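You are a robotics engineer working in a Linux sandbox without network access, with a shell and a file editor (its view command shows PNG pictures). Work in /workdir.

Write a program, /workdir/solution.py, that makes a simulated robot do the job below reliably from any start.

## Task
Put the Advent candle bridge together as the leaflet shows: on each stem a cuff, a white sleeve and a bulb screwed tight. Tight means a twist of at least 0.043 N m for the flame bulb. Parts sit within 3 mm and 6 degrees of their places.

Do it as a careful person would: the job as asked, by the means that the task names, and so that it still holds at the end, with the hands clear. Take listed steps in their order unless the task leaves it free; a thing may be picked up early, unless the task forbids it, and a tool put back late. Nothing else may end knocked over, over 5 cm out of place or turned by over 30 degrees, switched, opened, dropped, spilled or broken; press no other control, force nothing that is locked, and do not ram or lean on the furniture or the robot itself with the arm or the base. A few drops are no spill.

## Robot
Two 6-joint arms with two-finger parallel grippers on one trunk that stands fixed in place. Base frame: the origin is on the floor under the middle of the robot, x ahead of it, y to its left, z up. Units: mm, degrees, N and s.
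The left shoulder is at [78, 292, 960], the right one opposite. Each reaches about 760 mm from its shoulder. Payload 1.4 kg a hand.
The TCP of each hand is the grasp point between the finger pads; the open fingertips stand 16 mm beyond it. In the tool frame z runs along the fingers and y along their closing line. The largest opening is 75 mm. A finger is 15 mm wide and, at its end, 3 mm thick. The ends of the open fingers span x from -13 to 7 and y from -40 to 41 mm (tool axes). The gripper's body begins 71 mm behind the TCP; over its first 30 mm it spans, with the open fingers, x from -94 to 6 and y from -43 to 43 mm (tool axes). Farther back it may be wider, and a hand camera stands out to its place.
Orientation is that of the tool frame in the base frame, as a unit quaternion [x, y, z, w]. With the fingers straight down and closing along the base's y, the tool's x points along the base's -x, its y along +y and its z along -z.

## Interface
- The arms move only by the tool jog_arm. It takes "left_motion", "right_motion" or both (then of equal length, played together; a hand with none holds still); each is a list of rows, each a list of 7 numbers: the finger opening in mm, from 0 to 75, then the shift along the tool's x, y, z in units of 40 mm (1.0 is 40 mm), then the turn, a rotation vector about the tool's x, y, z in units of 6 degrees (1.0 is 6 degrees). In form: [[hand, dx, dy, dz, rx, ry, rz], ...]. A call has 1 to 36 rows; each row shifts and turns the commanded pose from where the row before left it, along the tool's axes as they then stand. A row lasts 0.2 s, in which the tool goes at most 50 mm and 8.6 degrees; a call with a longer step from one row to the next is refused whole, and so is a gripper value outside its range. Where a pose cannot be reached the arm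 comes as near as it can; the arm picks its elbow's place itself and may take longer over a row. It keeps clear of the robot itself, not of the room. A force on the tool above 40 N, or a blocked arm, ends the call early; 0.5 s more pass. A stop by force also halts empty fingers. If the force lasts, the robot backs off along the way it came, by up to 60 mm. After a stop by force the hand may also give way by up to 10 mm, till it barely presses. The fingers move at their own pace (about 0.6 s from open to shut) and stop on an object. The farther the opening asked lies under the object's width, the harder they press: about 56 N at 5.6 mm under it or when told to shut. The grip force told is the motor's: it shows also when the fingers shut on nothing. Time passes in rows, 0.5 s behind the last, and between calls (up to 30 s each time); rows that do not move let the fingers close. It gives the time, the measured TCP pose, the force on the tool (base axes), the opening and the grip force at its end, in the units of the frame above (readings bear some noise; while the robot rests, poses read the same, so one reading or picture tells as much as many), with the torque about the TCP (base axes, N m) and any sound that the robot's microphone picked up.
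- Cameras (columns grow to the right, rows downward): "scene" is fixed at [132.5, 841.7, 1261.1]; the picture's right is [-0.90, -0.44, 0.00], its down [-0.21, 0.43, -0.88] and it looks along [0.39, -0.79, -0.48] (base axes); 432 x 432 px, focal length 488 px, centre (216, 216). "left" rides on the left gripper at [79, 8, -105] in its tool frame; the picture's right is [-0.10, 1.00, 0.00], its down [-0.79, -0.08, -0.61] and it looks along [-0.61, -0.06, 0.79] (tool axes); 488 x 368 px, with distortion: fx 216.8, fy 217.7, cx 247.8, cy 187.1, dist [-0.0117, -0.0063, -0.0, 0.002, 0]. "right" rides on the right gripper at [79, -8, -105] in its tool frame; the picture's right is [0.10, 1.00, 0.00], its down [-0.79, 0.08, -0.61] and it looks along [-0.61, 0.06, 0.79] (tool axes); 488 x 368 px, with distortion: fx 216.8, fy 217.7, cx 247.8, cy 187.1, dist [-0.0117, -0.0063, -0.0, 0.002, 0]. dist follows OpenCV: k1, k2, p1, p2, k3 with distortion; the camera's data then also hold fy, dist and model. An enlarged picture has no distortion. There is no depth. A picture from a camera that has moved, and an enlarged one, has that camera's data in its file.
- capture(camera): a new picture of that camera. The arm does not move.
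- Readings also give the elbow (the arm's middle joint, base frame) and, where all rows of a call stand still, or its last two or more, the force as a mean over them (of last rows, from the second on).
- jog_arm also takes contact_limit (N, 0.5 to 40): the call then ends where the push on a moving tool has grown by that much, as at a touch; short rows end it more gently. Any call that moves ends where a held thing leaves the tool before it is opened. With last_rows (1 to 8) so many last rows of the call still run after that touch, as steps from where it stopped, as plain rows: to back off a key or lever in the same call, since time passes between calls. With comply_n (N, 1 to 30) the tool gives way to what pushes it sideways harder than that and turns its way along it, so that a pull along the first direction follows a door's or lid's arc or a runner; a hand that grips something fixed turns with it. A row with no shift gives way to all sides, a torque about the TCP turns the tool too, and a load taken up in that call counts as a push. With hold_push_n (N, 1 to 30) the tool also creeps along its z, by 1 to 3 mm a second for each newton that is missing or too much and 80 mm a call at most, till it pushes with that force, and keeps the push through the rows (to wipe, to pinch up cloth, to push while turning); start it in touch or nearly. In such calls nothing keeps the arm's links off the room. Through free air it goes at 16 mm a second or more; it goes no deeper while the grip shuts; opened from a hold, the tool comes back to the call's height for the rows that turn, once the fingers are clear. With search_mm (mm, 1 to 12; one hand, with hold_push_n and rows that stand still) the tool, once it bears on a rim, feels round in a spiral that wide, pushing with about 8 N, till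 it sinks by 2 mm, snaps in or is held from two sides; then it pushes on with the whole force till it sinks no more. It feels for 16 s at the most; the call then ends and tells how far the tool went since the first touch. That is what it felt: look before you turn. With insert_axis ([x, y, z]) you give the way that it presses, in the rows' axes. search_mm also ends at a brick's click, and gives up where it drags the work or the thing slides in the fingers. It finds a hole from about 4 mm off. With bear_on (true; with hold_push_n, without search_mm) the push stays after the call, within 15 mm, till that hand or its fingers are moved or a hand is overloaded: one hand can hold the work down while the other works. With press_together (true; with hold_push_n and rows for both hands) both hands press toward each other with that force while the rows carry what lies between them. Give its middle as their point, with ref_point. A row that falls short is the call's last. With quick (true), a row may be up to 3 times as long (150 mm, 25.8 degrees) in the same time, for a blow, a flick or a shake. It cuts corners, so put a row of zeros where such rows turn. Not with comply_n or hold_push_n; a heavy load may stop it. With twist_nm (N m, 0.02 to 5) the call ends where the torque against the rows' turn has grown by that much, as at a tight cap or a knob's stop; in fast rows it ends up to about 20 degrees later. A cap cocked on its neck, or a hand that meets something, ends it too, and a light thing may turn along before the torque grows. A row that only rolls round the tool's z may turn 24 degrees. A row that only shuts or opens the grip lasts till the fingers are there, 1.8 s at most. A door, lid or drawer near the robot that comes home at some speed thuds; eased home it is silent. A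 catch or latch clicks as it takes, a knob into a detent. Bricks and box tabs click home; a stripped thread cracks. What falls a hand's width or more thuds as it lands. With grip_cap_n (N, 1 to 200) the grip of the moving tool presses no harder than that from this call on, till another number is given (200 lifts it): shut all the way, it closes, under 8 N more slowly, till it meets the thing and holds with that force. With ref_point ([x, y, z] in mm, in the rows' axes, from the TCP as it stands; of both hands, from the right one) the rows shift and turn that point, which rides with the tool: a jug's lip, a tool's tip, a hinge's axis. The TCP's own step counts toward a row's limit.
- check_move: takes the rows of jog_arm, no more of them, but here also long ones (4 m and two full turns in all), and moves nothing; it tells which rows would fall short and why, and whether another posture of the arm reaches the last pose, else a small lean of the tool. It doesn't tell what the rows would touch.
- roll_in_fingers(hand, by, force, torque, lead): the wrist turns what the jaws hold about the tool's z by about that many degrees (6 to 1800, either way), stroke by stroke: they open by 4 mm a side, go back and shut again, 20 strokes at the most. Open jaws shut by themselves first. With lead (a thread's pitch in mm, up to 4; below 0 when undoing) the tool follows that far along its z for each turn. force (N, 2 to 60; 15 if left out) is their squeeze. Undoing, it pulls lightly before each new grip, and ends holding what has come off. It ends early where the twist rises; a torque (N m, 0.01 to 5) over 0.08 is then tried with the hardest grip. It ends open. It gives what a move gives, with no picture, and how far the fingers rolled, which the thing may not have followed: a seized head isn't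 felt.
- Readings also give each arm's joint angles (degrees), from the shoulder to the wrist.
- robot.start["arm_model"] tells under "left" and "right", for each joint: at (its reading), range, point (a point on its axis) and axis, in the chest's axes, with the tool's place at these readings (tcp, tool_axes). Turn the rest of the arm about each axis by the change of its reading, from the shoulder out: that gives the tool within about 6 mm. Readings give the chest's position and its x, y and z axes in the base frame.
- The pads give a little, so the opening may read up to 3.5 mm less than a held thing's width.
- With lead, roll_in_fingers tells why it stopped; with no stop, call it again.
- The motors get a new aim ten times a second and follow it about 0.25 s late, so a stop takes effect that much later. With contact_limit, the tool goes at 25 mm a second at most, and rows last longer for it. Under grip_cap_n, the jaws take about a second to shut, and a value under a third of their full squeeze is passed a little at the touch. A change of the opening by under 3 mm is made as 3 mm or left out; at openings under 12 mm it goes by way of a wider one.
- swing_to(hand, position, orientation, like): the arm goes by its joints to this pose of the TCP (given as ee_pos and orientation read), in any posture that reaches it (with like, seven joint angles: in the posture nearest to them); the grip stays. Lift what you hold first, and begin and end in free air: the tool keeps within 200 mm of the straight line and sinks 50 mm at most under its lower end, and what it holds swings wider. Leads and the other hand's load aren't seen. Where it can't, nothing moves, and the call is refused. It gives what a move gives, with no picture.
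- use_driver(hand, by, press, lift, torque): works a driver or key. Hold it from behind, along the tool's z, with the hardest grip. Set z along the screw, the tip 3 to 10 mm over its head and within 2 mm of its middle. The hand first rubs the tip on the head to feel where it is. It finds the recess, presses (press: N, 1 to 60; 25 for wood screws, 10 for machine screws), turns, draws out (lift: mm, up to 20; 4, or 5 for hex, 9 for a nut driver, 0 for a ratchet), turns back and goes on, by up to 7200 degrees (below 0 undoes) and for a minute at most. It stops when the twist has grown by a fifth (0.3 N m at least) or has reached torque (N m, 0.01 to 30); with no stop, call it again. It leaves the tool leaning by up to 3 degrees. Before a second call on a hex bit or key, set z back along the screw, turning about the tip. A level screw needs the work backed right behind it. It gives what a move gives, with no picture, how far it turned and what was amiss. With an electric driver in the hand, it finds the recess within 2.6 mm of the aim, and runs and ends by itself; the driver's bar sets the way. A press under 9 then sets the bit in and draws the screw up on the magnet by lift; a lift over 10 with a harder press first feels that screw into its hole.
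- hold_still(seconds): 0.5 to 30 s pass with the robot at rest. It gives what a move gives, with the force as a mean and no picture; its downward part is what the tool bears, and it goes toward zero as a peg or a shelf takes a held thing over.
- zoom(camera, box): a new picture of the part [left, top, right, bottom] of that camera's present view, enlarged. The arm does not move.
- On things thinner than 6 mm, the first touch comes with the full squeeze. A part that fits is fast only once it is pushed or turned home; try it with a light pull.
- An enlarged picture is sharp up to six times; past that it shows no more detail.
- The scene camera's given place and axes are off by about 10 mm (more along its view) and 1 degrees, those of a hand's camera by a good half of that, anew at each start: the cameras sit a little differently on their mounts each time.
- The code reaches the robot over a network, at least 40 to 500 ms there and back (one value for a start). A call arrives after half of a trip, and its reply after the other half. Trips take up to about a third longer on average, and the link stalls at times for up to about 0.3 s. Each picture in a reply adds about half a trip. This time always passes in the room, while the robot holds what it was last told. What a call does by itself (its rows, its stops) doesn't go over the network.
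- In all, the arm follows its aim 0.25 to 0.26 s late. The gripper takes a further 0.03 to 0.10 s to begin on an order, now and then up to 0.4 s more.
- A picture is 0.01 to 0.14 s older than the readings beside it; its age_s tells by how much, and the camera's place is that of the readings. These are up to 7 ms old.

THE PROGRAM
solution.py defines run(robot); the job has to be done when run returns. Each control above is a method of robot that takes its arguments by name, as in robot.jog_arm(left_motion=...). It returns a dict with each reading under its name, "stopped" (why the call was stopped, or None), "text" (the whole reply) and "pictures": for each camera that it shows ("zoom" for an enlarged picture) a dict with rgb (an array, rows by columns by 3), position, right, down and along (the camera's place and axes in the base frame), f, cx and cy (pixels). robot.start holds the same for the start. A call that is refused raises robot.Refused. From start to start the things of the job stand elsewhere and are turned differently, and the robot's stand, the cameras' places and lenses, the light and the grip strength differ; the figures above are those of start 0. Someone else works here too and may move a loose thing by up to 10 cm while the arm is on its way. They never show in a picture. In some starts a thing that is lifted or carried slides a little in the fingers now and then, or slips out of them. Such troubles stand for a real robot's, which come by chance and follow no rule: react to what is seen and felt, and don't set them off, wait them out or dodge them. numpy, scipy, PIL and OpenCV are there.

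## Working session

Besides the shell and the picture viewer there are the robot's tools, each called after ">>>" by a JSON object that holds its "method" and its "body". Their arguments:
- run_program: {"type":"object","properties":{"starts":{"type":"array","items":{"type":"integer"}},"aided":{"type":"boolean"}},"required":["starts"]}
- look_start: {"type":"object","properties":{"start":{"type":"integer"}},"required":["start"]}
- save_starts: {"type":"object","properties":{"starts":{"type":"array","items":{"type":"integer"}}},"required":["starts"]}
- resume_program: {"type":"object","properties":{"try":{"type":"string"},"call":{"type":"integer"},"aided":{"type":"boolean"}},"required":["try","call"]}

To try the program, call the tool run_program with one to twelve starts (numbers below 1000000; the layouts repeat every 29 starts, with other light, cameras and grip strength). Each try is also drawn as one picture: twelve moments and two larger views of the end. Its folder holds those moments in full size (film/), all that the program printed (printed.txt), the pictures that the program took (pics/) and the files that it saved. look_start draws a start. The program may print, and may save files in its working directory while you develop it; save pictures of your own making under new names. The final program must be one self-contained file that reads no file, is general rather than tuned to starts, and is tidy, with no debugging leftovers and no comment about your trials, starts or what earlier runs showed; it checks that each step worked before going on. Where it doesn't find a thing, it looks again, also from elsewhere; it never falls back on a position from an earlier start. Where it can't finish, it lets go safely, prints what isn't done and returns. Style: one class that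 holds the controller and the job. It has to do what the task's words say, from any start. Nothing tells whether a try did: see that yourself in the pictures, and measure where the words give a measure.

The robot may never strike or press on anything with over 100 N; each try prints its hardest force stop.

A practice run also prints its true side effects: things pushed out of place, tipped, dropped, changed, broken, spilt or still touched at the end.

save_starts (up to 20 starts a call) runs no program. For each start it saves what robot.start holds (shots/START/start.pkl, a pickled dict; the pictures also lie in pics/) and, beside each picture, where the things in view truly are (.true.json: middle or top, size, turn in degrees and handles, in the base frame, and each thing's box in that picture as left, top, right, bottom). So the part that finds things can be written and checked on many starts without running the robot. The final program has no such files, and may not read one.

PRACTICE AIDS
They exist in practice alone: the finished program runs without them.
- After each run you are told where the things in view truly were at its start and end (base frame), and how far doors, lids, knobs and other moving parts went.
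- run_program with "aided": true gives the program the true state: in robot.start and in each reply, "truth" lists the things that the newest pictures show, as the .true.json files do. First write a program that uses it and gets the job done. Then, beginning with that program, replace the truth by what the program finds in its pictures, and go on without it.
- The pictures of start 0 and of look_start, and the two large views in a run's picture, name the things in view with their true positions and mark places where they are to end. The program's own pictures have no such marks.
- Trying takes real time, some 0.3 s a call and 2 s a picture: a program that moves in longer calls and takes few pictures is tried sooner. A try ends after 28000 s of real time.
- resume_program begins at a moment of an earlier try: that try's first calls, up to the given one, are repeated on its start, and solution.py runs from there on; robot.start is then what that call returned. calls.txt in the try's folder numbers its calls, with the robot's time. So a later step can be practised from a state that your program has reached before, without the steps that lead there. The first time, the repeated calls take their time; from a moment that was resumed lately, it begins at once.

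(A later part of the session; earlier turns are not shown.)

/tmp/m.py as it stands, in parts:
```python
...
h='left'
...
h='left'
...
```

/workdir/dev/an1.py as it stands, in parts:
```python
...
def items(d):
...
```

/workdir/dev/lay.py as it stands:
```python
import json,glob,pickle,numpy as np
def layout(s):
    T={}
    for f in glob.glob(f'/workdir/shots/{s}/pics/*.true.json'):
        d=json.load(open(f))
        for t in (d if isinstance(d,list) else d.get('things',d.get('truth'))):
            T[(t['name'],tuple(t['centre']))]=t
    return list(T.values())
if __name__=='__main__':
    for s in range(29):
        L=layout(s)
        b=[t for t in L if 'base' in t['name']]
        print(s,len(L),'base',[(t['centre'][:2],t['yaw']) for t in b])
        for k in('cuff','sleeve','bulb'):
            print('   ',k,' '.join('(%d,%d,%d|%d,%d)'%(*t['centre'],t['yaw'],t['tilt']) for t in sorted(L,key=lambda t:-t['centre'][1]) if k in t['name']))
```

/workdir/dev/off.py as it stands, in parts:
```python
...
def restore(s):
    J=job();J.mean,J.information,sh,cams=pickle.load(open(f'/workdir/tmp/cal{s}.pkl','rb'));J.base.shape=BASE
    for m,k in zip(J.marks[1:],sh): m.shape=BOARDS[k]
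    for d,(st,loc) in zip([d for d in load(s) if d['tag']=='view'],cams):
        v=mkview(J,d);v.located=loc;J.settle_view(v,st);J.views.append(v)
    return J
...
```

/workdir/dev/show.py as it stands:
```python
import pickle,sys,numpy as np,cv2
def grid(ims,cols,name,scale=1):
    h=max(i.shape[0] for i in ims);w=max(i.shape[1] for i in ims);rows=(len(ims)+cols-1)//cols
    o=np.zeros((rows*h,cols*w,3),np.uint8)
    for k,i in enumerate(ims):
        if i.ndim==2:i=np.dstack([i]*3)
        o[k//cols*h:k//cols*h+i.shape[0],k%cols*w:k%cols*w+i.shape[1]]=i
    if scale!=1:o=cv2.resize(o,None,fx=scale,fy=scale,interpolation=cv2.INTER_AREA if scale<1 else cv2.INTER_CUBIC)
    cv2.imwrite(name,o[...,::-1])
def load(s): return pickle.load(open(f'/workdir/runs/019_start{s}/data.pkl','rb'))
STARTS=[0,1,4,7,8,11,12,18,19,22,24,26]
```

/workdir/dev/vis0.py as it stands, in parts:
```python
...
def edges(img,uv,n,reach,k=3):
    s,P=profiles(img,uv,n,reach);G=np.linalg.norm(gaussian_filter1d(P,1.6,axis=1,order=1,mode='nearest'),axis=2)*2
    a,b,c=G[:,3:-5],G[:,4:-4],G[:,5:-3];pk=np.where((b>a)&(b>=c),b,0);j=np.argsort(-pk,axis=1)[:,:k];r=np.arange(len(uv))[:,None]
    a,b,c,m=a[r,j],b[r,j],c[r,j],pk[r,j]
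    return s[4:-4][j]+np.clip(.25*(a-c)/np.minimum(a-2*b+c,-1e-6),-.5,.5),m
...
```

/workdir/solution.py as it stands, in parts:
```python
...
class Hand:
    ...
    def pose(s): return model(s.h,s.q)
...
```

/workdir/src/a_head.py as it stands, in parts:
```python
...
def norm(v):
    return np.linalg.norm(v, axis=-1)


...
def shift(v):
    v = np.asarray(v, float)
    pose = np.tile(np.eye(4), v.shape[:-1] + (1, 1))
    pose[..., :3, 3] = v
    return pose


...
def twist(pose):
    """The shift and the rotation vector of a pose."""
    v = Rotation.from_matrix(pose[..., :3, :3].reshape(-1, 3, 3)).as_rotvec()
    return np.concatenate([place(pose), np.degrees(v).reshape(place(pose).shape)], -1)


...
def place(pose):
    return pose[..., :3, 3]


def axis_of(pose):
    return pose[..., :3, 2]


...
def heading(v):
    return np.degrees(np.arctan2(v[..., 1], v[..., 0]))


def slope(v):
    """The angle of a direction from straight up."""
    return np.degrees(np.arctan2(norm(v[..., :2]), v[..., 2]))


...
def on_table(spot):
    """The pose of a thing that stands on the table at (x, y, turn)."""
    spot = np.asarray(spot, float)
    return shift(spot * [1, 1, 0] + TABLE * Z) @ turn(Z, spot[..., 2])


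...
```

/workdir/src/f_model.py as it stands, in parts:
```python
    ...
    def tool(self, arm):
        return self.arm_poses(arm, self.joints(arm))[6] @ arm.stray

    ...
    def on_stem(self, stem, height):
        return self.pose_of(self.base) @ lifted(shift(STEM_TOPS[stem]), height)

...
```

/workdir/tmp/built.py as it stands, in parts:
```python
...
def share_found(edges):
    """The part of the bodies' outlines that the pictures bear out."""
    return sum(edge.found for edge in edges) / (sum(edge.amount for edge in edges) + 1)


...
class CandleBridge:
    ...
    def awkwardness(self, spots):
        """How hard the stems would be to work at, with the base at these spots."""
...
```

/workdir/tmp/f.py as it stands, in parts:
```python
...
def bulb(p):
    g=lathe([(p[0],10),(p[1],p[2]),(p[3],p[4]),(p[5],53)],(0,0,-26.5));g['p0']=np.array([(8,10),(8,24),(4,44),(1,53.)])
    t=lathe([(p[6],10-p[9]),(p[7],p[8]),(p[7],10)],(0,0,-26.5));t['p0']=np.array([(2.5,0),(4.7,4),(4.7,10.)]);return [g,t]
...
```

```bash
    def mounting(self, arm, kind, grip, stem):
        """The best way to set a held part on a stem: its cost, the azimuth, and the grip with
        the right end up."""
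        size, azimuth, obstacles = KINDS[kind], np.arange(-180.0, 180, 6), self.obstacles()
        ways = []
        for end in [grip] if kind == 'bulb' else [grip, grip @ turn(Y, 180)]:
            poses = lifted(self.over_stem(kind, end, stem, azimuth), -size.depth)
            cost = np.maximum(self.rate(arm, poses, (0, size.depth + RETREAT), 2 * size.radius + 12, obstacles),
                              self.rate(arm, poses, (0, size.depth), 2 * size.radius, obstacles))
            ways.append(Record(cost=cost.min(), azimuth=azimuth[cost.argmin()], grip=end))
        return min(ways, key=lambda way: way.cost)

    def resting_place(self, arm, stem):
        """The tool pose in which to set the held part down, so that it can be taken in a better way."""
        held, obstacles = arm.held, self.obstacles()
        x, y = combos(range(290, 600, 22), range(-620, 621, 22))
        spots = np.column_stack([x, y, 0 * x])
        spots[:, 2] = self.floor(spots)
        around = spots[:, None] + np.vstack([post(radius, 5, 5)[:28:2] for radius in (14, 28, 42)])
        spots = spots[(distance(obstacles, around).min(1) > 4.5) & (self.inland(spots) > 45)
                      & (np.ptp(self.floor(around), axis=1) == 0)]
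        slopes = (95, -95) if held.kind == 'bulb' else (0, 180, 90, -90)
        upright = inverse(held.grip)
        upright = turn(Z, 90 - heading(upright[:3, 1])) @ upright
        tilt = min(slopes[:2] if held.kind in STEM_CUFFS else slopes, key=lambda a: axis_of(turn(Y, a) @ upright)[2])
        rest = along(np.zeros(3), axis_of(turn(Y, tilt)))
        rise = shift(-carry(rest, KINDS[held.kind].shape.points)[:, 2].min() * Z)
        frames = (shift(spots)[:, None] @ turn(Z, np.arange(-180, 180, 20)) @ rise).reshape(-1, 4, 4)
        poses = frames @ turn(Y, tilt) @ upright
        cost = self.rate(arm, poses, (0, LIFT))
        frames, poses, cost = (values[np.isfinite(cost)] for values in (frames, poses, cost))
        takes, grips, openings, extra = grasps(held.kind, rest)
        plain = np.flatnonzero(extra < extra.min() + 0.45)
        options = []
        for other, k in product(self.arms, plain[::len(plain) // 40 + 1]):
            onward = min(self.mounting(other, held.kind, grips[k], stem).cost, 9 + 3 * (other is arm))
            total = cost + onward + self.rate(other, frames @ takes[k], (0, LIFT))
            options += [(total[n], other, k, n) for n in np.argsort(total)[:60:3]]
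        best = (np.inf, None)
        for total, other, k, n in sorted(options, key=lambda option: option[0])[:80]:
            if total < best[0]:
                for hand, pose in ((arm, lifted(poses[n:n + 1], 2)), (other, frames[n:n + 1] @ takes[k])):
                    total += self.rate(hand, pose, (0, 20, LIFT), openings[k], obstacles)[0]
                best = min(best, (total, poses[n]), key=lambda option: option[0])
        return best[1]

    def stroke(self, arm, bulb):
        """The best sweep in which the arm can turn a bulb: its lean, its ends and its cost."""
        leans, azimuths = np.arange(-10, 61, 5), np.arange(170, -171, -10)
        lean, azimuth = combos(leans, azimuths)
        poses, obstacles = self.at_bulb(bulb, azimuth, lean), self.obstacles(bulb)
        cost = np.maximum(*(self.rate(arm, poses, (0,), opening, obstacles) for opening in (16, 32))).reshape(len(leans), -1)
        entry = self.rate(arm, poses, (15, 30, RETREAT), 32, obstacles).reshape(len(leans), -1)
        return min((Record(arm=arm, lean=leans[row], first=azimuths[k], last=azimuths[k + steps],
                           cost=cost[row, k:k + steps + 1].max() + entry[row, k] + 30 / steps + abs(leans[row]) / 15)
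                    for row, k, steps in product(range(len(leans)), range(len(azimuths)), range(3, 16))
                    if k + steps < len(azimuths)), key=lambda way: way.cost)

    def at_bulb(self, bulb, azimuth, lean):
        """The tool poses that hold a bulb in its socket by its widest part."""
        return tool_at(place(self.on_stem(bulb.stem, 16)), azimuth, lean) @ shift(-SCREW_SPOT)

    def awkwardness(self, spots):
        """How hard the stems would be to work at, with the base at these spots."""
        poses = on_table(spots)
        reach = np.array([carry(poses, STEM_TOPS)[..., :2] - place(arm.mount)[:2] for arm in self.arms])
        nearer, farther = np.sort(norm(reach), 0)
        in_line = abs((unit(reach) * poses[..., None, :2, 0]).sum(-1))
        cost = ((np.maximum(nearer - 440, 0) / 80) ** 2 + (np.maximum(340 - nearer, 0) / 50) ** 2
                + np.maximum(farther - 520, 0) / 300 * [0, 1, 2, 1, 0]
                + np.where(norm(reach[0]) < norm(reach[1]), *in_line) ** 4 * np.maximum(nearer - 400, 0) / 200)
        return cost.sum(-1) + (np.maximum(375 - carry(poses, STEM_TOPS)[..., 0], 0) ** 2).sum(-1) / 4000

    def base_move(self):
        """How to bring the base to a handier spot, if that is worth it: the arm, the tool's pose
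        on the base, and the spot."""
        here, obstacles = self.mean[self.base.slots], self.obstacles(self.base)
        x, y, angle = combos(range(330, 540, 15), range(-240, 241, 20), range(-80, 81, 10))
        spots = np.column_stack([x, here[1] + y, here[2] + angle])
        cost = self.awkwardness(spots) + norm(spots[:, :2] - here[:2]) / 300 + abs(angle) / 150 + 1.5
        worth = cost < self.awkwardness(here)
        spots, cost = spots[worth], cost[worth]
        plate = np.array(list(product(np.linspace(-162, 162, 19), (-40, -20, 0, 20, 40), [4.0])))
        plates = carry(on_table(spots), plate)
        cost += np.where((distance(obstacles, plates).min(1) > 12) & (self.inland(plates).min(1) > 20), 0, np.inf)
        for part in self.parts:
            cost += np.maximum(75 - norm(plates - place(part.pose)).min(1), 0) / 40
        azimuth, lean = combos(range(-180, 180, 10), (20, 30, 40))
        grips = tool_at(STEM_TOPS[2] - 33 * Z, azimuth, lean)
        starts = [self.rate(arm, on_table(here) @ grips, (0, 30, LIFT), 45, self.obstacles()) for arm in self.arms]
        for k in np.argsort(cost)[:300]:
            path = on_table(np.linspace(here, spots[k], 13))
            if cost[k] < self.awkwardness(here) and distance(obstacles, carry(path[1:], plate + 12 * Z)).min() > 7:
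                ways = [start + (40 - lean) / 20 + self.rate(arm, path[6] @ grips, (20,))
                        + self.rate(arm, path[-1] @ grips, (0, LIFT), 45, obstacles) for arm, start in zip(self.arms, starts)]
                if np.min(ways) < 6:
                    which, way = np.unravel_index(np.argmin(ways), np.shape(ways))
                    return self.arms[which], grips[way], spots[k]
        return None
E
python - <<'E'
s=open('/workdir/src/d_room.py').read()
s=s.rstrip('\n')+'''


def grasps(kind, pose):
    """The ways to take a part: tool poses, the part's pose in each, openings and costs."""
    size, axis = KINDS[kind], axis_of(pose)
    if kind in STEM_CUFFS or abs(axis[2]) > 0.7:
        azimuth, lean, depth, more = combos(range(-180, 180, 10), range(-20, 51, 10),
                                            (7, 5, 3) if kind in STEM_CUFFS else (12,), (13, 8))
        tool = tool_at(np.zeros(3), azimuth, lean)
        across = tool[:, :3, 1]
        tool = turn(unit(np.cross(axis, across)), np.degrees(np.arcsin(across @ axis))) @ tool
        offset, skew = np.full(len(lean), 0.0 if kind in STEM_CUFFS else 20.0 * np.sign(axis[2])), 0 * lean
        cost = abs(lean - 15) / 60 + abs(across @ axis) * 3
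    else:
        way, skew, lean, depth, offset, more = combos(
            (0, 180), (0, -20, 20, -40, 40, -55, 55), range(-40, 51, 5), (7, 5.5, 4),
            (-5, -10) if kind == 'bulb' else (-18, 0, 18), (11, 7))
        tool = tool_at(np.zeros(3), heading(axis) + way + skew, lean)
        cost = abs(skew) / 10 + (offset == -10) * 0.5
    across = np.radians(abs(skew))
    opening = np.minimum(2 * size.radius / np.cos(across) + 14 * np.tan(across) + more, 75)
    spot = np.column_stack([1 - 0.39 * depth + np.clip(lean / 12, -2, 3), 0 * depth, 14.2 - depth])
    held_at = place(pose) + offset[:, None] * axis
    # A part that lies askew turns into line as the fingers shut.
    grips = shift(spot) @ inverse(turn(Z, -skew) @ tool) @ shift(-held_at) @ pose
    return shift(held_at) @ tool @ shift(-spot), grips, opening, cost + np.maximum(7 - depth, 0) ** 2 / 5 + (more < 10) * 1.2

'''
open('/workdir/src/d_room.py','w').write(s)
E
cat > src/j_look.py <<'E'

    # -------------------------------------------------------------- looking

    def snap(self, arm, box=None):
        """A view through the hand's camera, or enlarged from a box of it."""
        if box is None:
            reply = self.robot.capture(camera=arm.name)
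        else:
            reply = self.robot.zoom(camera=arm.name, box=[int(edge) for edge in box])
        self.reply = {**self.reply, **reply}
        return self.view_from(arm, reply['pictures']['zoom' if box else arm.name])

    def close_up(self, view, point):
        """An enlarged view of a point, from where a wide one was just taken."""
        half = np.array([96, 72])
        middle = project(view, place(inverse(view.camera) @ shift(point)))
        middle = np.clip(middle, half, view.rgb.shape[1::-1] - half).round()
        return self.snap(view.arm, [*middle - half, *middle + half])

    def look(self, arm):
        """Takes a view, and corrects the hand's pose by the base and the boards in it."""
        view = self.snap(arm)
        self.loosen(self.base, 0.4)
        if not self.locate(view) and view.misfits:
            for mark in view.misfits:
                self.loosen(mark, 8)
            self.locate(view)
        if any(mark is self.base for mark in view.misfits) and not self.find_base(view):
            self.base_lost = True
            raise RuntimeError('the base is not where it was')
        if view.misfits:
            self.locate(view, [self.base])
        arm.stray = inverse(self.arm_poses(arm, view.q)[6]) @ view.tool
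        if arm.held:
            self.fit_held(view)
        return view

    def fit_held(self, view):
        """Corrects the grip by a view. The pads centre a part, but it may slide and tilt between them."""
        held = view.arm.held
        body, from_tool = KINDS[held.kind].shape, inverse(view.camera) @ view.tool
        others = self.in_the_way(view, body)
        axis = axis_of(held.taken)
        centred = shift(place(held.taken) * [1, 0, 1]) @ turn(Y, np.degrees(np.arctan2(axis[0], axis[2])))

        def grip(x):
            return shift(x[..., :3]) @ centred @ turn(x[..., 3:] @ [X, Y])

        def scenes(x):
            return [(view, [(body, from_tool @ grip(x))] + others, [0])]

        fits = []
        for doubt in (1.5, 6):
            spread = np.array([doubt, 0.6, doubt, 1.5, 2 * doubt])
            x, _, edges = fit(scenes, np.zeros(5), np.zeros(5), np.diag(spread ** -2.0), doubt > 3)
            fits.append((share_found(edges) - doubt / 50, x, edges))
            if share_found(edges) > 0.8:
                break
        share, x, held.edges = max(fits, key=lambda found: found[0])
        if share > 0.4:
            held.grip = grip(x)
            if x is not fits[0][1]:
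                held.taken = held.grip

    def survey(self):
        """Looks over the table with both hands, learns the arms' errors and finds the things."""
        views = []
        for arm in self.arms:
            for k, (x, y, z, azimuth, lean) in enumerate(SURVEY):
                self.travel(arm, tool_at([x, y * arm.side, z], azimuth * arm.side, lean))
                if arm.opening == 75:
                    self.locate(self.snap(arm, [130, 100, 360, 273]), [], fingers=True)
                    self.grip(arm, 0)
                views.append(self.snap(arm))
        views.sort(key=lambda view: -view.colours['red'].sum())
        if not any(self.find_base(view) for view in views[:6]):
            raise RuntimeError('the base is not to be seen')
        for view in views:
            if view.colours['red'].sum() > 3000:
                self.locate(view)
        for _ in range(2):
            self.find_boards([view for view in views if view.located])
            for view in views:
                self.locate(view)
            self.tell_boards([view for view in views if view.located])
        views = [view for view in views if view.located]
        self.map_table(views)
        self.find_parts(views)
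        self.surveyed = True

    def search(self, point, rounds=16):
        """Looks again from one place after another, nearest to a point first, till nothing is missing."""
        outlooks = [(arm, tool_at([x, y * arm.side, z + 25], azimuth * arm.side, lean))
                    for arm in self.arms for x, y, z, azimuth, lean in SURVEY]
        outlooks.sort(key=lambda outlook: norm(place(outlook[1] @ shift([-60, 0, 200])) - point))
        views = []
        for arm, pose in outlooks[:rounds]:
            if not self.base_lost and not any(map(self.missing, KINDS)):
                return
            if not arm.held and np.isfinite(self.rate(arm, pose[None], (0,), 0, self.obstacles())):
                self.travel(arm, pose, 0)
                if self.base_lost:
                    self.base_lost = not self.find_base(self.snap(arm))
                else:
                    views.append(self.look(arm))
                    self.find_parts(views[-3:])

    def review(self, view, target):
        """Corrects the loose parts round the target by a close view, and tells if that is still there."""
        point = place(target.pose)
        for part in [part for part in self.parts if norm(place(part.pose) - point) < 110]:
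            bodies = [(KINDS[part.kind].shape, inverse(view.camera) @ part.pose)]
            found = self.best_fit([view], part.kind, part.pose, 6)
            shown = (cover(view, bodies) & ~cover(view, self.in_the_way(view))).sum() / (cover(view, bodies).sum() + 1)
            if found.merit > 1.1 and (part is target or norm(place(found.pose) - place(part.pose)) < 5):
                part.pose = found.pose
            elif part is target or (found.merit < 0.7 and shown > 0.9 and found.edges[0].amount > 15):
                self.parts = [other for other in self.parts if other is not part]
        self.find_parts([view], (point[0] - 150, point[0] + 150, point[1] - 150, point[1] + 150))
        return any(part is target for part in self.parts)

    def height_on(self, view, kind, stem, heights):
        """Where a view shows a part on a stem: the best fit from each of the heights, or None."""
        body, others = KINDS[kind].shape, self.in_the_way(view) + [
            (KINDS[part.kind].shape, inverse(view.camera) @ part.pose)
            for part in self.mounted if (part.kind, part.stem) != (kind, stem)]

        def scenes(x):
            pose = self.on_stem(stem, 0) @ shift(x[:, :3]) @ turn(x[:, 3:] @ [X, Y])
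            return [(view, [(body, inverse(view.camera) @ pose)] + others, [0])]

        fits = []
        for height in heights:
            x = np.array([0, 0, height, 0, 0], float)
            x, _, edges = fit(scenes, x, x, np.diag(np.array([0.7, 0.7, 3, 2, 2]) ** -2.0), False)
            pose = self.on_stem(stem, 0) @ shift(x[:3]) @ turn(x[3:] @ [X, Y])
            fits.append(Record(x=x, edges=edges, merit=self.merit([view], [others], kind, pose, edges)))
        return max(fits, key=lambda found: found.merit)
E
python - <<'E'
s=open('/workdir/src/g_see.py').read()
i=s.index("        inside, around = [], []");j=s.index("    def best_fit(")
s=s[:i]+'''        return Record(kind=kind, pose=along(place(pose), axis_of(pose)), edges=edges,
                      merit=self.merit(views, hiding, kind, pose, edges))

    @staticmethod
    def merit(views, hiding, kind, pose, edges):
        """How well the views bear a part out, by its edges and its colour: 1.5 or more if it is there."""
        inside, around = [], []
        for view, others in zip(views, hiding):
            main = [(Record(solids=KINDS[kind].shape.solids[:1]), inverse(view.camera) @ pose)]
            free = ~cover(view, others)
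            inside.append(view.colours[kind][cover(view, main) & free])
            around.append(view.colours[kind][cover(view, main, 4) & ~cover(view, main, 1) & free])
        tint, halo = (np.concatenate(values).sum() / (sum(map(len, values)) + 20) for values in (inside, around))
        return share_found(edges) * 1.5 + tint - halo

'''+s[j:]
open('/workdir/src/g_see.py','w').write(s)
E
cat > src/k_job.py <<'E'

    # -------------------------------------------------------------- the steps

    def bring_base(self):
        """Carries the base by its middle stem to where both arms can work at it."""
        move = self.base_move()
        if move is None:
            return
        arm, grip, spot = move
        self.travel(arm, lifted(self.pose_of(self.base) @ grip, LIFT), 45)
        self.look(arm)
        start, end = self.pose_of(self.base) @ grip, on_table(spot) @ grip
        self.settle(arm, start, 1.5)
        self.grip(arm, 0)
        if not self.grips(arm, 7.8):
            raise RuntimeError('the fingers missed the stem')
        self.bear(arm, BASE_MASS)
        self.slide(arm, lifted(start, 17), 5)
        self.slide(arm, lifted(end, 17), 8)
        self.slide(arm, end, 4)
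        self.bear(arm, 0)
        self.grip(arm, 45)
        self.loosen(self.base, 5, spot)
        self.slide(arm, lifted(end, LIFT))
        self.look(arm)

    def fetch(self, kind, stem):
        """Picks up the part that suits the stem best, and gives the arm that holds it."""
        grasp = self.choose([part for part in self.parts if part.kind == kind], stem, self.arms)
        for _ in range(3):
            if grasp.cost == np.inf:
                raise RuntimeError(f'no {KINDS[kind].name} is within reach')
            arm, part = grasp.arm, grasp.part
            self.travel(arm, lifted(grasp.pose, LIFT), grasp.opening)
            if not self.review(self.look(arm), part):
                raise RuntimeError(f'the {KINDS[kind].name} is not where it was')
            grasp = self.choose([part], stem, [arm], self.tool(arm))
            if grasp.cost < np.inf:
                way = twist(inverse(self.tool(arm)) @ lifted(grasp.pose, LIFT))
                if norm(way[:3]) < 25 and norm(way[3:]) < 17:
                    break
        else:
            raise RuntimeError(f'the {KINDS[kind].name} could not be lined up')
        arm.opening = grasp.opening
        self.slide(arm, lifted(grasp.pose, 45))
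        self.settle(arm, lifted(grasp.pose, 18), 1.2)
        self.settle(arm, grasp.pose)
        taken = inverse(self.tool(arm)) @ grasp.pose @ grasp.grip
        self.grip(arm, 0, SQUEEZE)
        if not self.grips(arm, KINDS[kind].radius):
            raise RuntimeError(f'the fingers missed the {KINDS[kind].name}')
        arm.held = Record(kind=kind, grip=taken, taken=taken)
        self.parts = [other for other in self.parts if other is not part]
        self.slide(arm, lifted(grasp.pose, LIFT))
        self.check_hold(arm)
        self.look(arm)
        return arm

    def check_hold(self, arm):
        if not self.grips(arm, KINDS[arm.held.kind].radius):
            raise RuntimeError(f'the {KINDS[arm.held.kind].name} has slipped out')

    def let_go(self, arm):
        held, arm.held = arm.held, None
        self.grip(arm, 2 * KINDS[held.kind].radius + 12)
        return held

    def set_down(self, arm, stem):
        """Lays the held part where it can be taken in a better way."""
        pose = self.resting_place(arm, stem)
        if pose is None:
            raise RuntimeError('there is no room to set a part down')
        self.travel(arm, lifted(pose, LIFT))
        self.check_hold(arm)
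        self.look(arm)
        lying = pose @ arm.held.grip
        pose = shift(place(self.rested(arm.held.kind, lying)) - place(lying)) @ pose
        self.slide(arm, lifted(pose, 12))
        self.settle(arm, pose, 1.2)
        held = self.let_go(arm)
        self.parts.append(Record(kind=held.kind, pose=along(place(pose @ held.grip), axis_of(lying))))
        self.slide(arm, lifted(pose, LIFT))

    def mount(self, arm, stem, way):
        """Sets the held part on the stem."""
        held, size = arm.held, KINDS[arm.held.kind]
        if way.grip is not held.grip:
            held.grip, held.taken = way.grip, held.taken @ turn(Y, 180)

        def above(height):
            return lifted(self.over_stem(held.kind, held.grip, stem, way.azimuth), height)

        self.travel(arm, above(RETREAT))
        self.check_hold(arm)
        self.look(arm)
        self.settle(arm, above(HOVER), 2)
        self.fit_held(self.close_up(self.look(arm), place(self.tool(arm) @ held.grip)))
        self.settle(arm, above(3))
        self.slide(arm, above(-4), 2)
        self.wiggle(arm, 5)
        if held.kind != 'bulb':
            for depth in (12, size.depth):
                here = self.tool(arm)
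                self.slide(arm, lifted(here, place(above(-depth))[2] - place(here)[2]), 5)
                if place(self.tool(arm))[2] > place(above(-depth))[2] + 4.5:
                    raise RuntimeError(f'the {size.name} does not go onto its stem')
        self.check_hold(arm)
        self.let_go(arm)
        part = Record(kind=held.kind, stem=stem, height=size.seat + THREAD * (held.kind == 'bulb'), tight=False)
        self.slide(arm, above(RETREAT))
        seen = self.height_on(self.look(arm), held.kind, stem, [part.height])
        part.pose = self.on_stem(stem, part.height)
        self.mounted.append(part)

    def screw(self, bulb):
        """Turns a bulb home in strokes, till the fingers slip on it with more twist than it needs."""
        way = min((self.stroke(arm, bulb) for arm in self.arms), key=lambda way: way.cost)
        if way.cost == np.inf:
            raise RuntimeError('no arm can turn the bulb')
        arm, sweep = way.arm, way.first - way.last
        self.travel(arm, lifted(self.at_bulb(bulb, way.first, way.lean), RETREAT), 32)
        self.look(arm)
        poses = self.at_bulb(bulb, np.linspace(way.first, way.last, int(sweep / 6.5) + 2), way.lean)
        sinking = lifted(poses, -np.linspace(0.5, 1 + PITCH * sweep / 360, len(poses)))
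        forth, back = (self.solve(arm, path @ inverse(arm.stray)) for path in (sinking[1:], poses[-2::-1]))
        self.settle(arm, poses[0])
        twists = []
        while len(twists) * sweep < 360 * (THREAD / PITCH + 2) and not bulb.tight:
            self.grip(arm, 0, SQUEEZE)
            if not self.grips(arm, KINDS['bulb'].radius):
                raise RuntimeError('the bulb is not in its socket')
            self.follow(arm, forth, 2)
            twists.append(self.reply[arm.name + '_ft_torque'][2])
            self.grip(arm, 32)
            self.follow(arm, back)
            free = np.median(twists[:max(1, int(720 / sweep))])
            bulb.tight = len(twists) * sweep > 720 and min(twists[-2:]) > free + 0.06
        bulb.twists = twists
        self.slide(arm, lifted(poses[0], RETREAT))
        bulb.height = KINDS['bulb'].seat
        seen = self.height_on(self.look(arm), 'bulb', bulb.stem, [bulb.height, bulb.height + THREAD])

    def install(self, kind, stem):
        """Takes the next step towards having a part of this kind on the stem; tells if it is there."""
        part = next((part for part in self.mounted if (part.kind, part.stem) == (kind, stem)), None)
        if part:
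            if kind == 'bulb' and not part.tight:
                self.screw(part)
            return kind != 'bulb' or part.tight
        arm = next((arm for arm in self.arms if arm.held), None) or self.fetch(kind, stem)
        way = self.mounting(arm, kind, arm.held.grip, stem)
        if way.cost < 12:
            self.mount(arm, stem, way)
        else:
            self.set_down(arm, stem)
        return False

    def recover(self):
        """After a mishap: gets the hand clear, and looks for what has gone astray."""
        for arm in self.arms:
            if not arm.parked:
                if arm.load:
                    self.bear(arm, 0)
                    self.base_lost = True
                if arm.held and not self.grips(arm, KINDS[arm.held.kind].radius):
                    arm.held = None
                if not arm.held:
                    self.grip(arm, min(self.reply[arm.name + '_opening'] + 12, 75))
                pose = self.tool(arm)
                for height in (60, 40, 20):
                    if leeway(self.solve(arm, lifted(pose, height))) > 1:
                        self.slide(arm, lifted(pose, height))
                        break
                self.anchor(arm)
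                self.search(place(pose))

    def persist(self, step, tries):
        """Repeats a step till it says that it is done, mending what goes wrong on the way."""
        mishap = False
        for _ in range(tries):
            try:
                if mishap:
                    mishap = False
                    self.recover()
                if step() is not False:
                    return True
            except (RuntimeError, self.robot.Refused) as trouble:
                print('Trying again:', trouble)
                mishap = True
        return False

    def run(self):
        for arm in self.arms:
            self.anchor(arm)
        self.persist(self.survey, 2)
        self.search(np.array([450, 0, TABLE]))
        self.persist(self.bring_base, 3)
        for kind in KINDS:
            for stem in KINDS[kind].stems:
                if not self.persist(lambda: self.install(kind, stem), 9):
                    print(f'Not done: the {KINDS[kind].name} on stem {stem + 1}')
        for arm in self.arms:
            self.park(arm)


def run(robot):
    CandleBridge(robot).run()
E
cat > dev/pl3.py <<'E'
from pl1 import *
for s in map(int,sys.argv[1:]) if sys.argv[1:] else STARTS:
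    J=world(s);J.reply={'left_opening':30,'right_opening':30};t=time.time();here=J.mean[60:63].copy();m=J.base_move()
    print(s,here,round(J.awkwardness(here),1),m and (m[0].name,m[2],round(J.awkwardness(m[2]),1)),round(time.time()-t,1))
    if m: J.mean[60:63]=m[2]
    for kind in KINDS:
        o=[]
        for stem in KINDS[kind].stems:
            t=time.time();g=J.choose([p for p in J.parts if p.kind==kind],stem,J.arms)
            if g.cost==np.inf: o.append('NONE');continue
            J.parts=[p for p in J.parts if p is not g.part];w=J.mounting(g.arm,kind,g.grip,stem);txt='%s%.1f'%(g.arm.name[0],g.cost)
            for _ in range(2):
              if w.cost>=12:
                g.arm.held=Record(kind=kind,grip=g.grip);P=J.resting_place(g.arm,stem);g.arm.held=None
                if P is None: txt+='>NOROOM';break
                P=P@g.grip;g=J.choose([Record(kind=kind,pose=along(place(P),axis_of(P)))],stem,J.arms)
                if g.cost==np.inf: txt+='>NONE';break
                w=J.mounting(g.arm,kind,g.grip,stem);txt+='>%s%.1f'%(g.arm.name[0],g.cost)
            h=KINDS[kind].seat;part=Record(kind=kind,stem=stem,height=h,pose=J.on_stem(stem,h));J.mounted.append(part)
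            if kind=='bulb':
                a=axis_of(w.grip);k=min((J.stroke(a_,part) for a_ in J.arms),key=lambda w:w.cost);txt+='/%d[%d,%d]'%(np.degrees(np.arctan2(-a[0],-a[2])),k.lean,k.first-k.last)
            o.append(txt+'(%ds)'%(time.time()-t))
        print('  ',kind,*o)
E
export OMP_NUM_THREADS=1; timeout 500 python dev/pl3.py 0 7
```

```text
Traceback (most recent call last):
  File "/workdir/dev/pl3.py", line 3, in <module>
    J=world(s);J.reply={'left_opening':30,'right_opening':30};t=time.time();here=J.mean[60:63].copy();m=J.base_move()
  File "/workdir/dev/pl1.py", line 3, in world
    J=restore(s);J.map_table([v for v in J.views if v.located]);J.surveyed=True
  File "/workdir/dev/off.py", line 40, in restore
    v=mkview(J,d);v.located=loc;J.settle_view(v,st);J.views.append(v)
                                                    ^^^^^^^
AttributeError: 'CandleBridge' object has no attribute 'views'
```

```bash
cd /workdir; sed -i "s/    J=job();J.mean,J.information,sh,cams=/    J=job();J.views=[];J.mean,J.information,sh,cams=/" dev/off.py; export OMP_NUM_THREADS=1; timeout 500 python dev/pl3.py 0 7
```

```text
0 [457.29  -1.15 170.11] 6.9 ('right', array([405.  ,  18.85, 100.11]), 0.1) 0.6
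   green r1.8(1s) l3.1(0s) l4.1(0s)
   gold r3.0(1s) l3.9(0s)
   white r1.1(1s) l1.0(1s) l1.2(0s) r1.2(0s) l1.3(0s)
   bulb r1.9/67[0,150](4s) l2.3/66[0,150](2s) r2.6/-55[0,150](1s) l7.6/-72[0,150](1s) NONE
7 [ 475.13 -256.26   22.41] 5.8 ('right', array([ 435.  , -196.26,   72.41]), 1.6) 0.3
   green r1.5(1s) r2.1(0s) r5.1(0s)
   gold r2.9(1s) l2.6(0s)
   white r1.0(3s) r1.1(4s) r1.1(2s) l1.3(3s) l1.9(0s)
   bulb r1.9/55[0,150](5s) l2.1/61[10,150](4s) r2.6/-55[0,150](2s) l4.4/61[0,150](1s) l10.7>l2.0/90[0,150](4s)
```

```bash
cd /workdir; df -h . | tail -1; cat > dev/debug.py <<'E'


# ---- development wrapper (not part of the final program)
import pickle, time, copy, traceback
np.set_printoptions(precision=1, suppress=True, linewidth=220, legacy='1.25')
cv2.setNumThreads(1)
LOG = open('log.txt', 'w'); SHOTS = []


class Counter:
    def __init__(s, robot): s.r = robot; s.n = 0; s.start = robot.start; s.Refused = robot.Refused; s.truth = {}; s.last = robot.start
    def __getattr__(s, name):
        def call(**kw):
            s.n += 1; r = getattr(s.r, name)(**kw); s.last = r
            if 'sound' in r['text'] or 'hear' in r['text']: print(s.n, 'SOUND', [l[:150] for l in r['text'].split('\n') if 'sound' in l or 'hear' in l], file=LOG)
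            return r
        return call


class Debug(CandleBridge):
    def say(s, *a): print(s.robot.n, *a, file=LOG, flush=True)
    def things(s, name): return [t for t in s.robot.last.get('truth', []) if name in t['name']]
    def true_rel(s, kind, stem):
        """truth of the nearest part of this kind, from the stem's top, in world axes"""
        b = s.things('base'); P = s.things(KINDS[kind].name.split()[-1])
        if not b or not P: return None
        b = b[0]; yaw = b['yaw'] + 180 * round((s.mean[62] - b['yaw']) / 180)
        top = place(on_table([*b['centre'][:2], yaw]) @ shift(STEM_TOPS[stem])); t = min(P, key=lambda t: norm((t['centre'] - top) * [1, 1, .2]))
        return t['centre'] - top, t['tilt']
    def state(s):
        c = lambda p: {k: v for k, v in vars(p).items() if k != 'edges'}
        return copy.deepcopy(dict(mean=s.mean, information=s.information.astype(np.float64), parts=[c(p) for p in s.parts], mounted=[c(p) for p in s.mounted], rim=s.rim, leaflet=s.leaflet, surveyed=s.surveyed,
            shapes=[([BASE, SLAB, None] + BOARDS).index(m.shape) if 0 else [i for i, b in enumerate([BASE, SLAB, None] + BOARDS) if b is m.shape][0] for m in s.marks],
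            arms=[{**vars(a), 'held': a.held and c(a.held)} for a in s.arms], reply={k: v for k, v in s.reply.items() if k not in ('pictures', 'text')}))
    def view_from(s, arm, picture):
        SHOTS.append(dict(n=s.robot.n, arm=arm.name, state=s.state(), pic={k: v for k, v in picture.items() if k != 'rgb'}, why=[f.name for f in traceback.extract_stack()[-7:-2]]))
        return super().view_from(arm, picture)
    def look(s, arm):
        v = super().look(arm); s.say('  look', int(v.located), round(share_found(v.edges), 2), int(sum(e.amount for e in v.edges)), 'stray', twist(arm.stray)[:3], 'base', s.mean[60:63]); return v
    def fit_held(s, view):
        super().fit_held(view); h = view.arm.held; a = axis_of(h.grip); t = axis_of(h.taken)
        s.say('  held', round(share_found(h.edges), 2), place(h.grip), 'lean %.1f side %.1f' % (np.degrees(np.arctan2(-a[0], -a[2])), np.degrees(a[1])), 'taken', place(h.taken), '%.1f' % np.degrees(np.arctan2(-t[0], -t[2])), 'o', s.reply[view.arm.name + '_opening'])
    def survey(s):
        super().survey(); s.say('survey', s.mean[60:], [(p.kind, place(p.pose).round().astype(int).tolist(), round(p.merit, 2)) for p in s.parts])
    def base_move(s):
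        m = super().base_move(); s.say('base_move', round(s.awkwardness(s.mean[60:63]), 1), m and (m[0].name, m[2], round(s.awkwardness(m[2]), 1))); return m
    def choose(s, parts, stem, arms, now=None):
        g = super().choose(parts, stem, arms, now)
        s.say('choose', stem, round(g.cost, 1), *((g.arm.name, g.part.kind, place(g.part.pose), 'slope %d head %d' % (slope(axis_of(g.part.pose)), heading(axis_of(g.part.pose))), 'az %d lean %d open %d' % (heading(g.pose[:3, 1]) - 90, np.degrees(np.arcsin(-g.pose[2, 0])), g.opening)) if g.cost < np.inf else ())); return g
    def mount(s, arm, stem, way):
        s.say('MOUNT', arm.held.kind, stem, arm.name, 'az', way.azimuth, 'cost', round(way.cost, 1)); s.now = (arm.held.kind, stem); super().mount(arm, stem, way); s.now = None
    def rel(s, arm, tag):
        if getattr(s, 'now', None) and arm.held:
            k, stem = s.now; s.say('   ', tag, place(s.tool(arm) @ arm.held.grip) - place(s.on_stem(stem, KINDS[k].half)), 'true', (r := s.true_rel(k, stem)) and (r[0] - KINDS[k].half * Z, r[1]), 'Fz', s.reply[arm.name + '_force'][2])
    def wiggle(s, arm, radius): s.rel(arm, 'pressed'); super().wiggle(arm, radius); s.rel(arm, 'wiggled')
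    def settle(s, arm, pose, tolerance=0.7):
        super().settle(arm, pose, tolerance)
        if tolerance == .7: s.rel(arm, 'settled') if getattr(s, 'now', None) else s.say('    settled', place(s.tool(arm)) - place(pose))
    def let_go(s, arm): s.rel(arm, 'release'); return super().let_go(arm)
    def set_down(s, arm, stem): s.say('SET DOWN'); s.now = None; super().set_down(arm, stem); s.say('  at', place(s.parts[-1].pose))
    def height_on(s, view, kind, stem, heights):
        f = super().height_on(view, kind, stem, heights); s.say('  seen', kind, f.x, 'merit %.2f' % f.merit, int(f.edges[0].amount), 'true', s.true_rel(kind, stem)); return f
    def screw(s, bulb):
        s.say('SCREW', bulb.stem); super().screw(bulb); s.say('  twists', bulb.twists, bulb.tight)
    def stroke(s, arm, bulb):
        w = super().stroke(arm, bulb); s.say('  stroke', arm.name, w.lean, w.first, w.last, round(w.cost, 1)); return w
    def recover(s): s.say('RECOVER'); s.now = None; super().recover()


def run(robot):
    global print
    say = print; job = Debug(Counter(robot)); t0 = time.time(); c0 = time.process_time()
    def print(*a, **k):
        say(job.robot.n, *a, **k) if not k else say(*a, **k)
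        if not k: say(job.robot.n, '!!', *a, file=LOG, flush=True)
    try: job.run()
    finally:
        pickle.dump(SHOTS, open('shots.pkl', 'wb')); say('calls', job.robot.n, 'pics', len(SHOTS), 'wall', int(time.time() - t0), 'cpu', int(time.process_time() - c0))
E
cat > mk.sh <<'E'
#!/bin/bash
# mk.sh [final]
cd /workdir; cat src/*.py > solution.py; [ "$1" = final ] || cat dev/debug.py >> solution.py; python -m py_compile solution.py && wc -l solution.py
E
chmod +x mk.sh; ./mk.sh
```

```text
/dev/vda        252G  2.0G   80G   3% /
1641 solution.py
```

>>> {"method": "run_program", "body": {"starts": [0,4], "aided": true}}

```text
start 0: the program ran to its end; ended at 1877 s after 958 calls; force stops 0; side effects: advent bulb2 on the floor; picture: runs/020_start0/film.png
truly, at the start (base frame, mm): stepped candle base middle [470.0, 3.0, 817.0], turned 171.0 degrees; candle cuff middle [430.0, 439.0, 755.0], turned 78.0 degrees; candle sleeve middle [623.0, 431.0, 775.0], turned 33.0 degrees; candle cuff middle [560.0, 360.0, 755.0], turned 99.0 degrees; candle sleeve middle [407.0, 284.0, 783.0], turned -78.0 degrees; candle cuff middle [329.0, 262.0, 754.0], turned 114.0 degrees; candle sleeve middle [452.0, 322.0, 783.0], turned -46.0 degrees; candle cuff middle [543.0, -184.0, 755.0], turned -106.0 degrees; candle sleeve middle [329.0, -376.0, 775.0], turned -4.0 degrees; candle cuff middle [553.0, -379.0, 753.0], turned 7.0 degrees; candle sleeve middle [622.0, -249.0, 783.0], turned 76.0 degrees; flame bulb middle [509.0, 478.0, 748.0], turned 80.0 degrees; flame bulb middle [579.0, 240.0, 747.0], turned 93.0 degrees; flame bulb middle [306.0, 312.0, 748.0], turned -129.0 degrees; flame bulb middle [601.0, -145.0, 747.0], turned 126.0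 degrees; flame bulb middle [415.0, -272.0, 755.0], turned 8.0 degrees
truly, at the end (base frame, mm): stepped candle base middle [420.0, 24.0, 817.0], turned 101.0 degrees; candle cuff middle [396.0, 146.0, 777.0], turned 141.0 degrees; candle sleeve middle [419.0, 24.0, 859.0], turned -67.0 degrees; candle cuff middle [408.0, 85.0, 797.0], turned 64.0 degrees; candle sleeve middle [395.0, 146.0, 819.0], turned -153.0 degrees; candle cuff middle [420.0, 24.0, 817.0], turned -99.0 degrees; candle sleeve middle [432.0, -36.0, 839.0], turned -117.0 degrees; candle cuff middle [432.0, -36.0, 797.0], turned -85.0 degrees; candle sleeve middle [408.0, 85.0, 839.0], turned 158.0 degrees; flame bulb middle [506.0, 488.0, 748.0], turned 85.0 degrees; flame bulb middle [488.0, 320.0, 7.0], turned -47.0 degrees; flame bulb middle [518.0, 165.0, 748.0], turned 15.0 degrees; flame bulb middle [432.0, -36.0, 892.0], turned -130.0 degrees; first candle board middle [464.0, 372.0, 752.0], turned -88.0 degrees; second candle board middle [511.0, -266.0, 752.0], turned -93.0 degrees
70 Trying again: the fingers missed the green cuff
75 Trying again: the green cuff is not where it was
343 Trying again: the sleeve does not go onto its stem
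360 Trying again: the sleeve does not go onto its stem
415 Trying again: the sleeve does not go onto its stem
431 Trying again: the sleeve does not go onto its stem
481 Trying again: the sleeve does not go onto its stem
497 Trying again: the sleeve does not go onto its stem
638 Trying again: the bulb is not in its socket
649 Trying again: the bulb is not in its socket
660 Trying again: the bulb is not in its socket
667 Trying again: the bulb is not in its socket
678 Trying again: the bulb is not in its socket
689 Trying again: the bulb is not in its socket
697 Trying again: the bulb is not in its socket
708 Trying again: the bulb is not in its socket
708 Not done: the bulb on stem 5
873 Trying again: the bulb is not in its socket
884 Trying again: the bulb is not in its socket
895 Trying again: the bulb is not in its socket
906 Trying again: the bulb is not in its socket
915 Trying again: the bulb is not in its socket
926 Trying again: the bulb is not in its socket
937 Trying again: the bulb is not in its socket
937 Not done: the bulb on stem 4
937 Trying again: no bulb is within reach
940 Trying again: no bulb is within reach
943 Trying again: no bulb is within reach
945 Trying again: no bulb is within reach
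947 Trying again: no bulb is within reach
949 Trying again: no bulb is within reach
951 Trying again: no bulb is within reach
953 Trying again: no bulb is within reach
955 Trying again: no bulb is within reach
955 Not done: the bulb on stem 3
calls 958 pics 147 wall 2056 cpu 109

start 4: the program ran to its end; ended at 1778 s after 963 calls; force stops 1, the hardest at 40 N; side effects: advent cuff4 is still touched; picture: runs/020_start4/film.png
truly, at the start (base frame, mm): stepped candle base middle [476.0, 66.0, 817.0], turned 131.0 degrees; candle cuff middle [415.0, 441.0, 755.0], turned 13.0 degrees; candle sleeve middle [583.0, 272.0, 783.0], turned -42.0 degrees; candle cuff middle [351.0, 435.0, 755.0], turned 96.0 degrees; candle sleeve middle [341.0, 296.0, 783.0], turned 131.0 degrees; candle cuff middle [405.0, 291.0, 755.0], turned -59.0 degrees; candle sleeve middle [639.0, 350.0, 766.0], turned 24.0 degrees; candle cuff middle [622.0, -315.0, 753.0], turned 73.0 degrees; candle sleeve middle [620.0, -171.0, 783.0], turned 55.0 degrees; candle cuff middle [427.0, -143.0, 755.0], turned -177.0 degrees; candle sleeve middle [433.0, -272.0, 783.0], turned -147.0 degrees; flame bulb middle [361.0, 344.0, 755.0], turned -115.0 degrees; flame bulb middle [633.0, 457.0, 747.0], turned -124.0 degrees; flame bulb middle [474.0, 488.0, 750.0], turned 133.0 degrees; flame bulb middle [414.0, -357.0, 747.0], turned -73.0 degrees; flame bulb middle [453.0, -329.0, 755.0], turned -160.0 degrees
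truly, at the end (base frame, mm): stepped candle base middle [431.0, 87.0, 817.0], turned 61.0 degrees; candle cuff middle [431.0, 87.0, 817.0], turned -71.0 degrees; candle sleeve middle [583.0, 272.0, 783.0], turned -42.0 degrees; candle cuff middle [400.0, 33.0, 797.0], turned 1.0 degrees; candle sleeve middle [341.0, 296.0, 783.0], turned 131.0 degrees; candle cuff middle [492.0, 195.0, 777.0], turned 101.0 degrees; candle sleeve middle [639.0, 350.0, 766.0], turned 25.0 degrees; candle cuff middle [255.0, -527.0, 991.0], turned 41.0 degrees; candle sleeve middle [620.0, -171.0, 783.0], turned 55.0 degrees; candle cuff middle [370.0, -21.0, 777.0], turned 88.0 degrees; candle sleeve middle [433.0, -271.0, 783.0], turned -147.0 degrees; flame bulb middle [633.0, 457.0, 747.0], turned -124.0 degrees; flame bulb middle [474.0, 488.0, 750.0], turned 127.0 degrees; flame bulb middle [414.0, -357.0, 747.0], turned -73.0 degrees; flame bulb middle [452.0, -329.0, 755.0], turned -160.0 degrees; first candle board middle [468.0, 367.0, 752.0], turned -87.0 degrees
s not go onto its stem
765 Trying again: the gold cuff does not go onto its stem
780 Trying again: the gold cuff does not go onto its stem
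788 Trying again: stopped in row 2 (right hand): the force on the tool passed its limit at 40 N (the readings are from after the stop); the commanded pose is now the measured one
788 Not done: the bulb on stem 1
788 Trying again: there is no room to set a part down
790 Trying again: there is no room to set a part down
792 Trying again: there is no room to set a part down
794 Trying again: there is no room to set a part down
795 Trying again: there is no room to set a part down
796 Trying again: there is no room to set a part down
797 Trying again: there is no room to set a part down
798 Trying again: there is no room to set a part down
799 Trying again: there is no room to set a part down
799 Not done: the bulb on stem 5
812 Trying again: the gold cuff does not go onto its stem
827 Trying again: the gold cuff does not go onto its stem
846 Trying again: the gold cuff does not go onto its stem
861 Trying again: the gold cuff does not go onto its stem
877 Trying again: the gold cuff does not go onto its stem
892 Trying again: the gold cuff does not go onto its stem
911 Trying again: the gold cuff does not go onto its stem
926 Trying again: the gold cuff does not go onto its stem
941 Trying again: the gold cuff does not go onto its stem
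941 Not done: the bulb on stem 2
941 Trying again: there is no room to set a part down
943 Trying again: there is no room to set a part down
945 Trying again: there is no room to set a part down
947 Trying again: there is no room to set a part down
948 Trying again: there is no room to set a part down
949 Trying again: there is no room to set a part down
950 Trying again: there is no room to set a part down
951 Trying again: there is no room to set a part down
952 Trying again: there is no room to set a part down
952 Not done: the bulb on stem 4
952 Trying again: there is no room to set a part down
953 Trying again: there is no room to set a part down
954 Trying again: there is no room to set a part down
955 Trying again: there is no room to set a part down
956 Trying again: there is no room to set a part down
957 Trying again: there is no room to set a part down
958 Trying again: there is no room to set a part down
959 Trying again: there is no room to set a part down
960 Trying again: there is no room to set a part down
960 Not done: the bulb on stem 3
calls 963 pics 178 wall 2209 cpu 217
```

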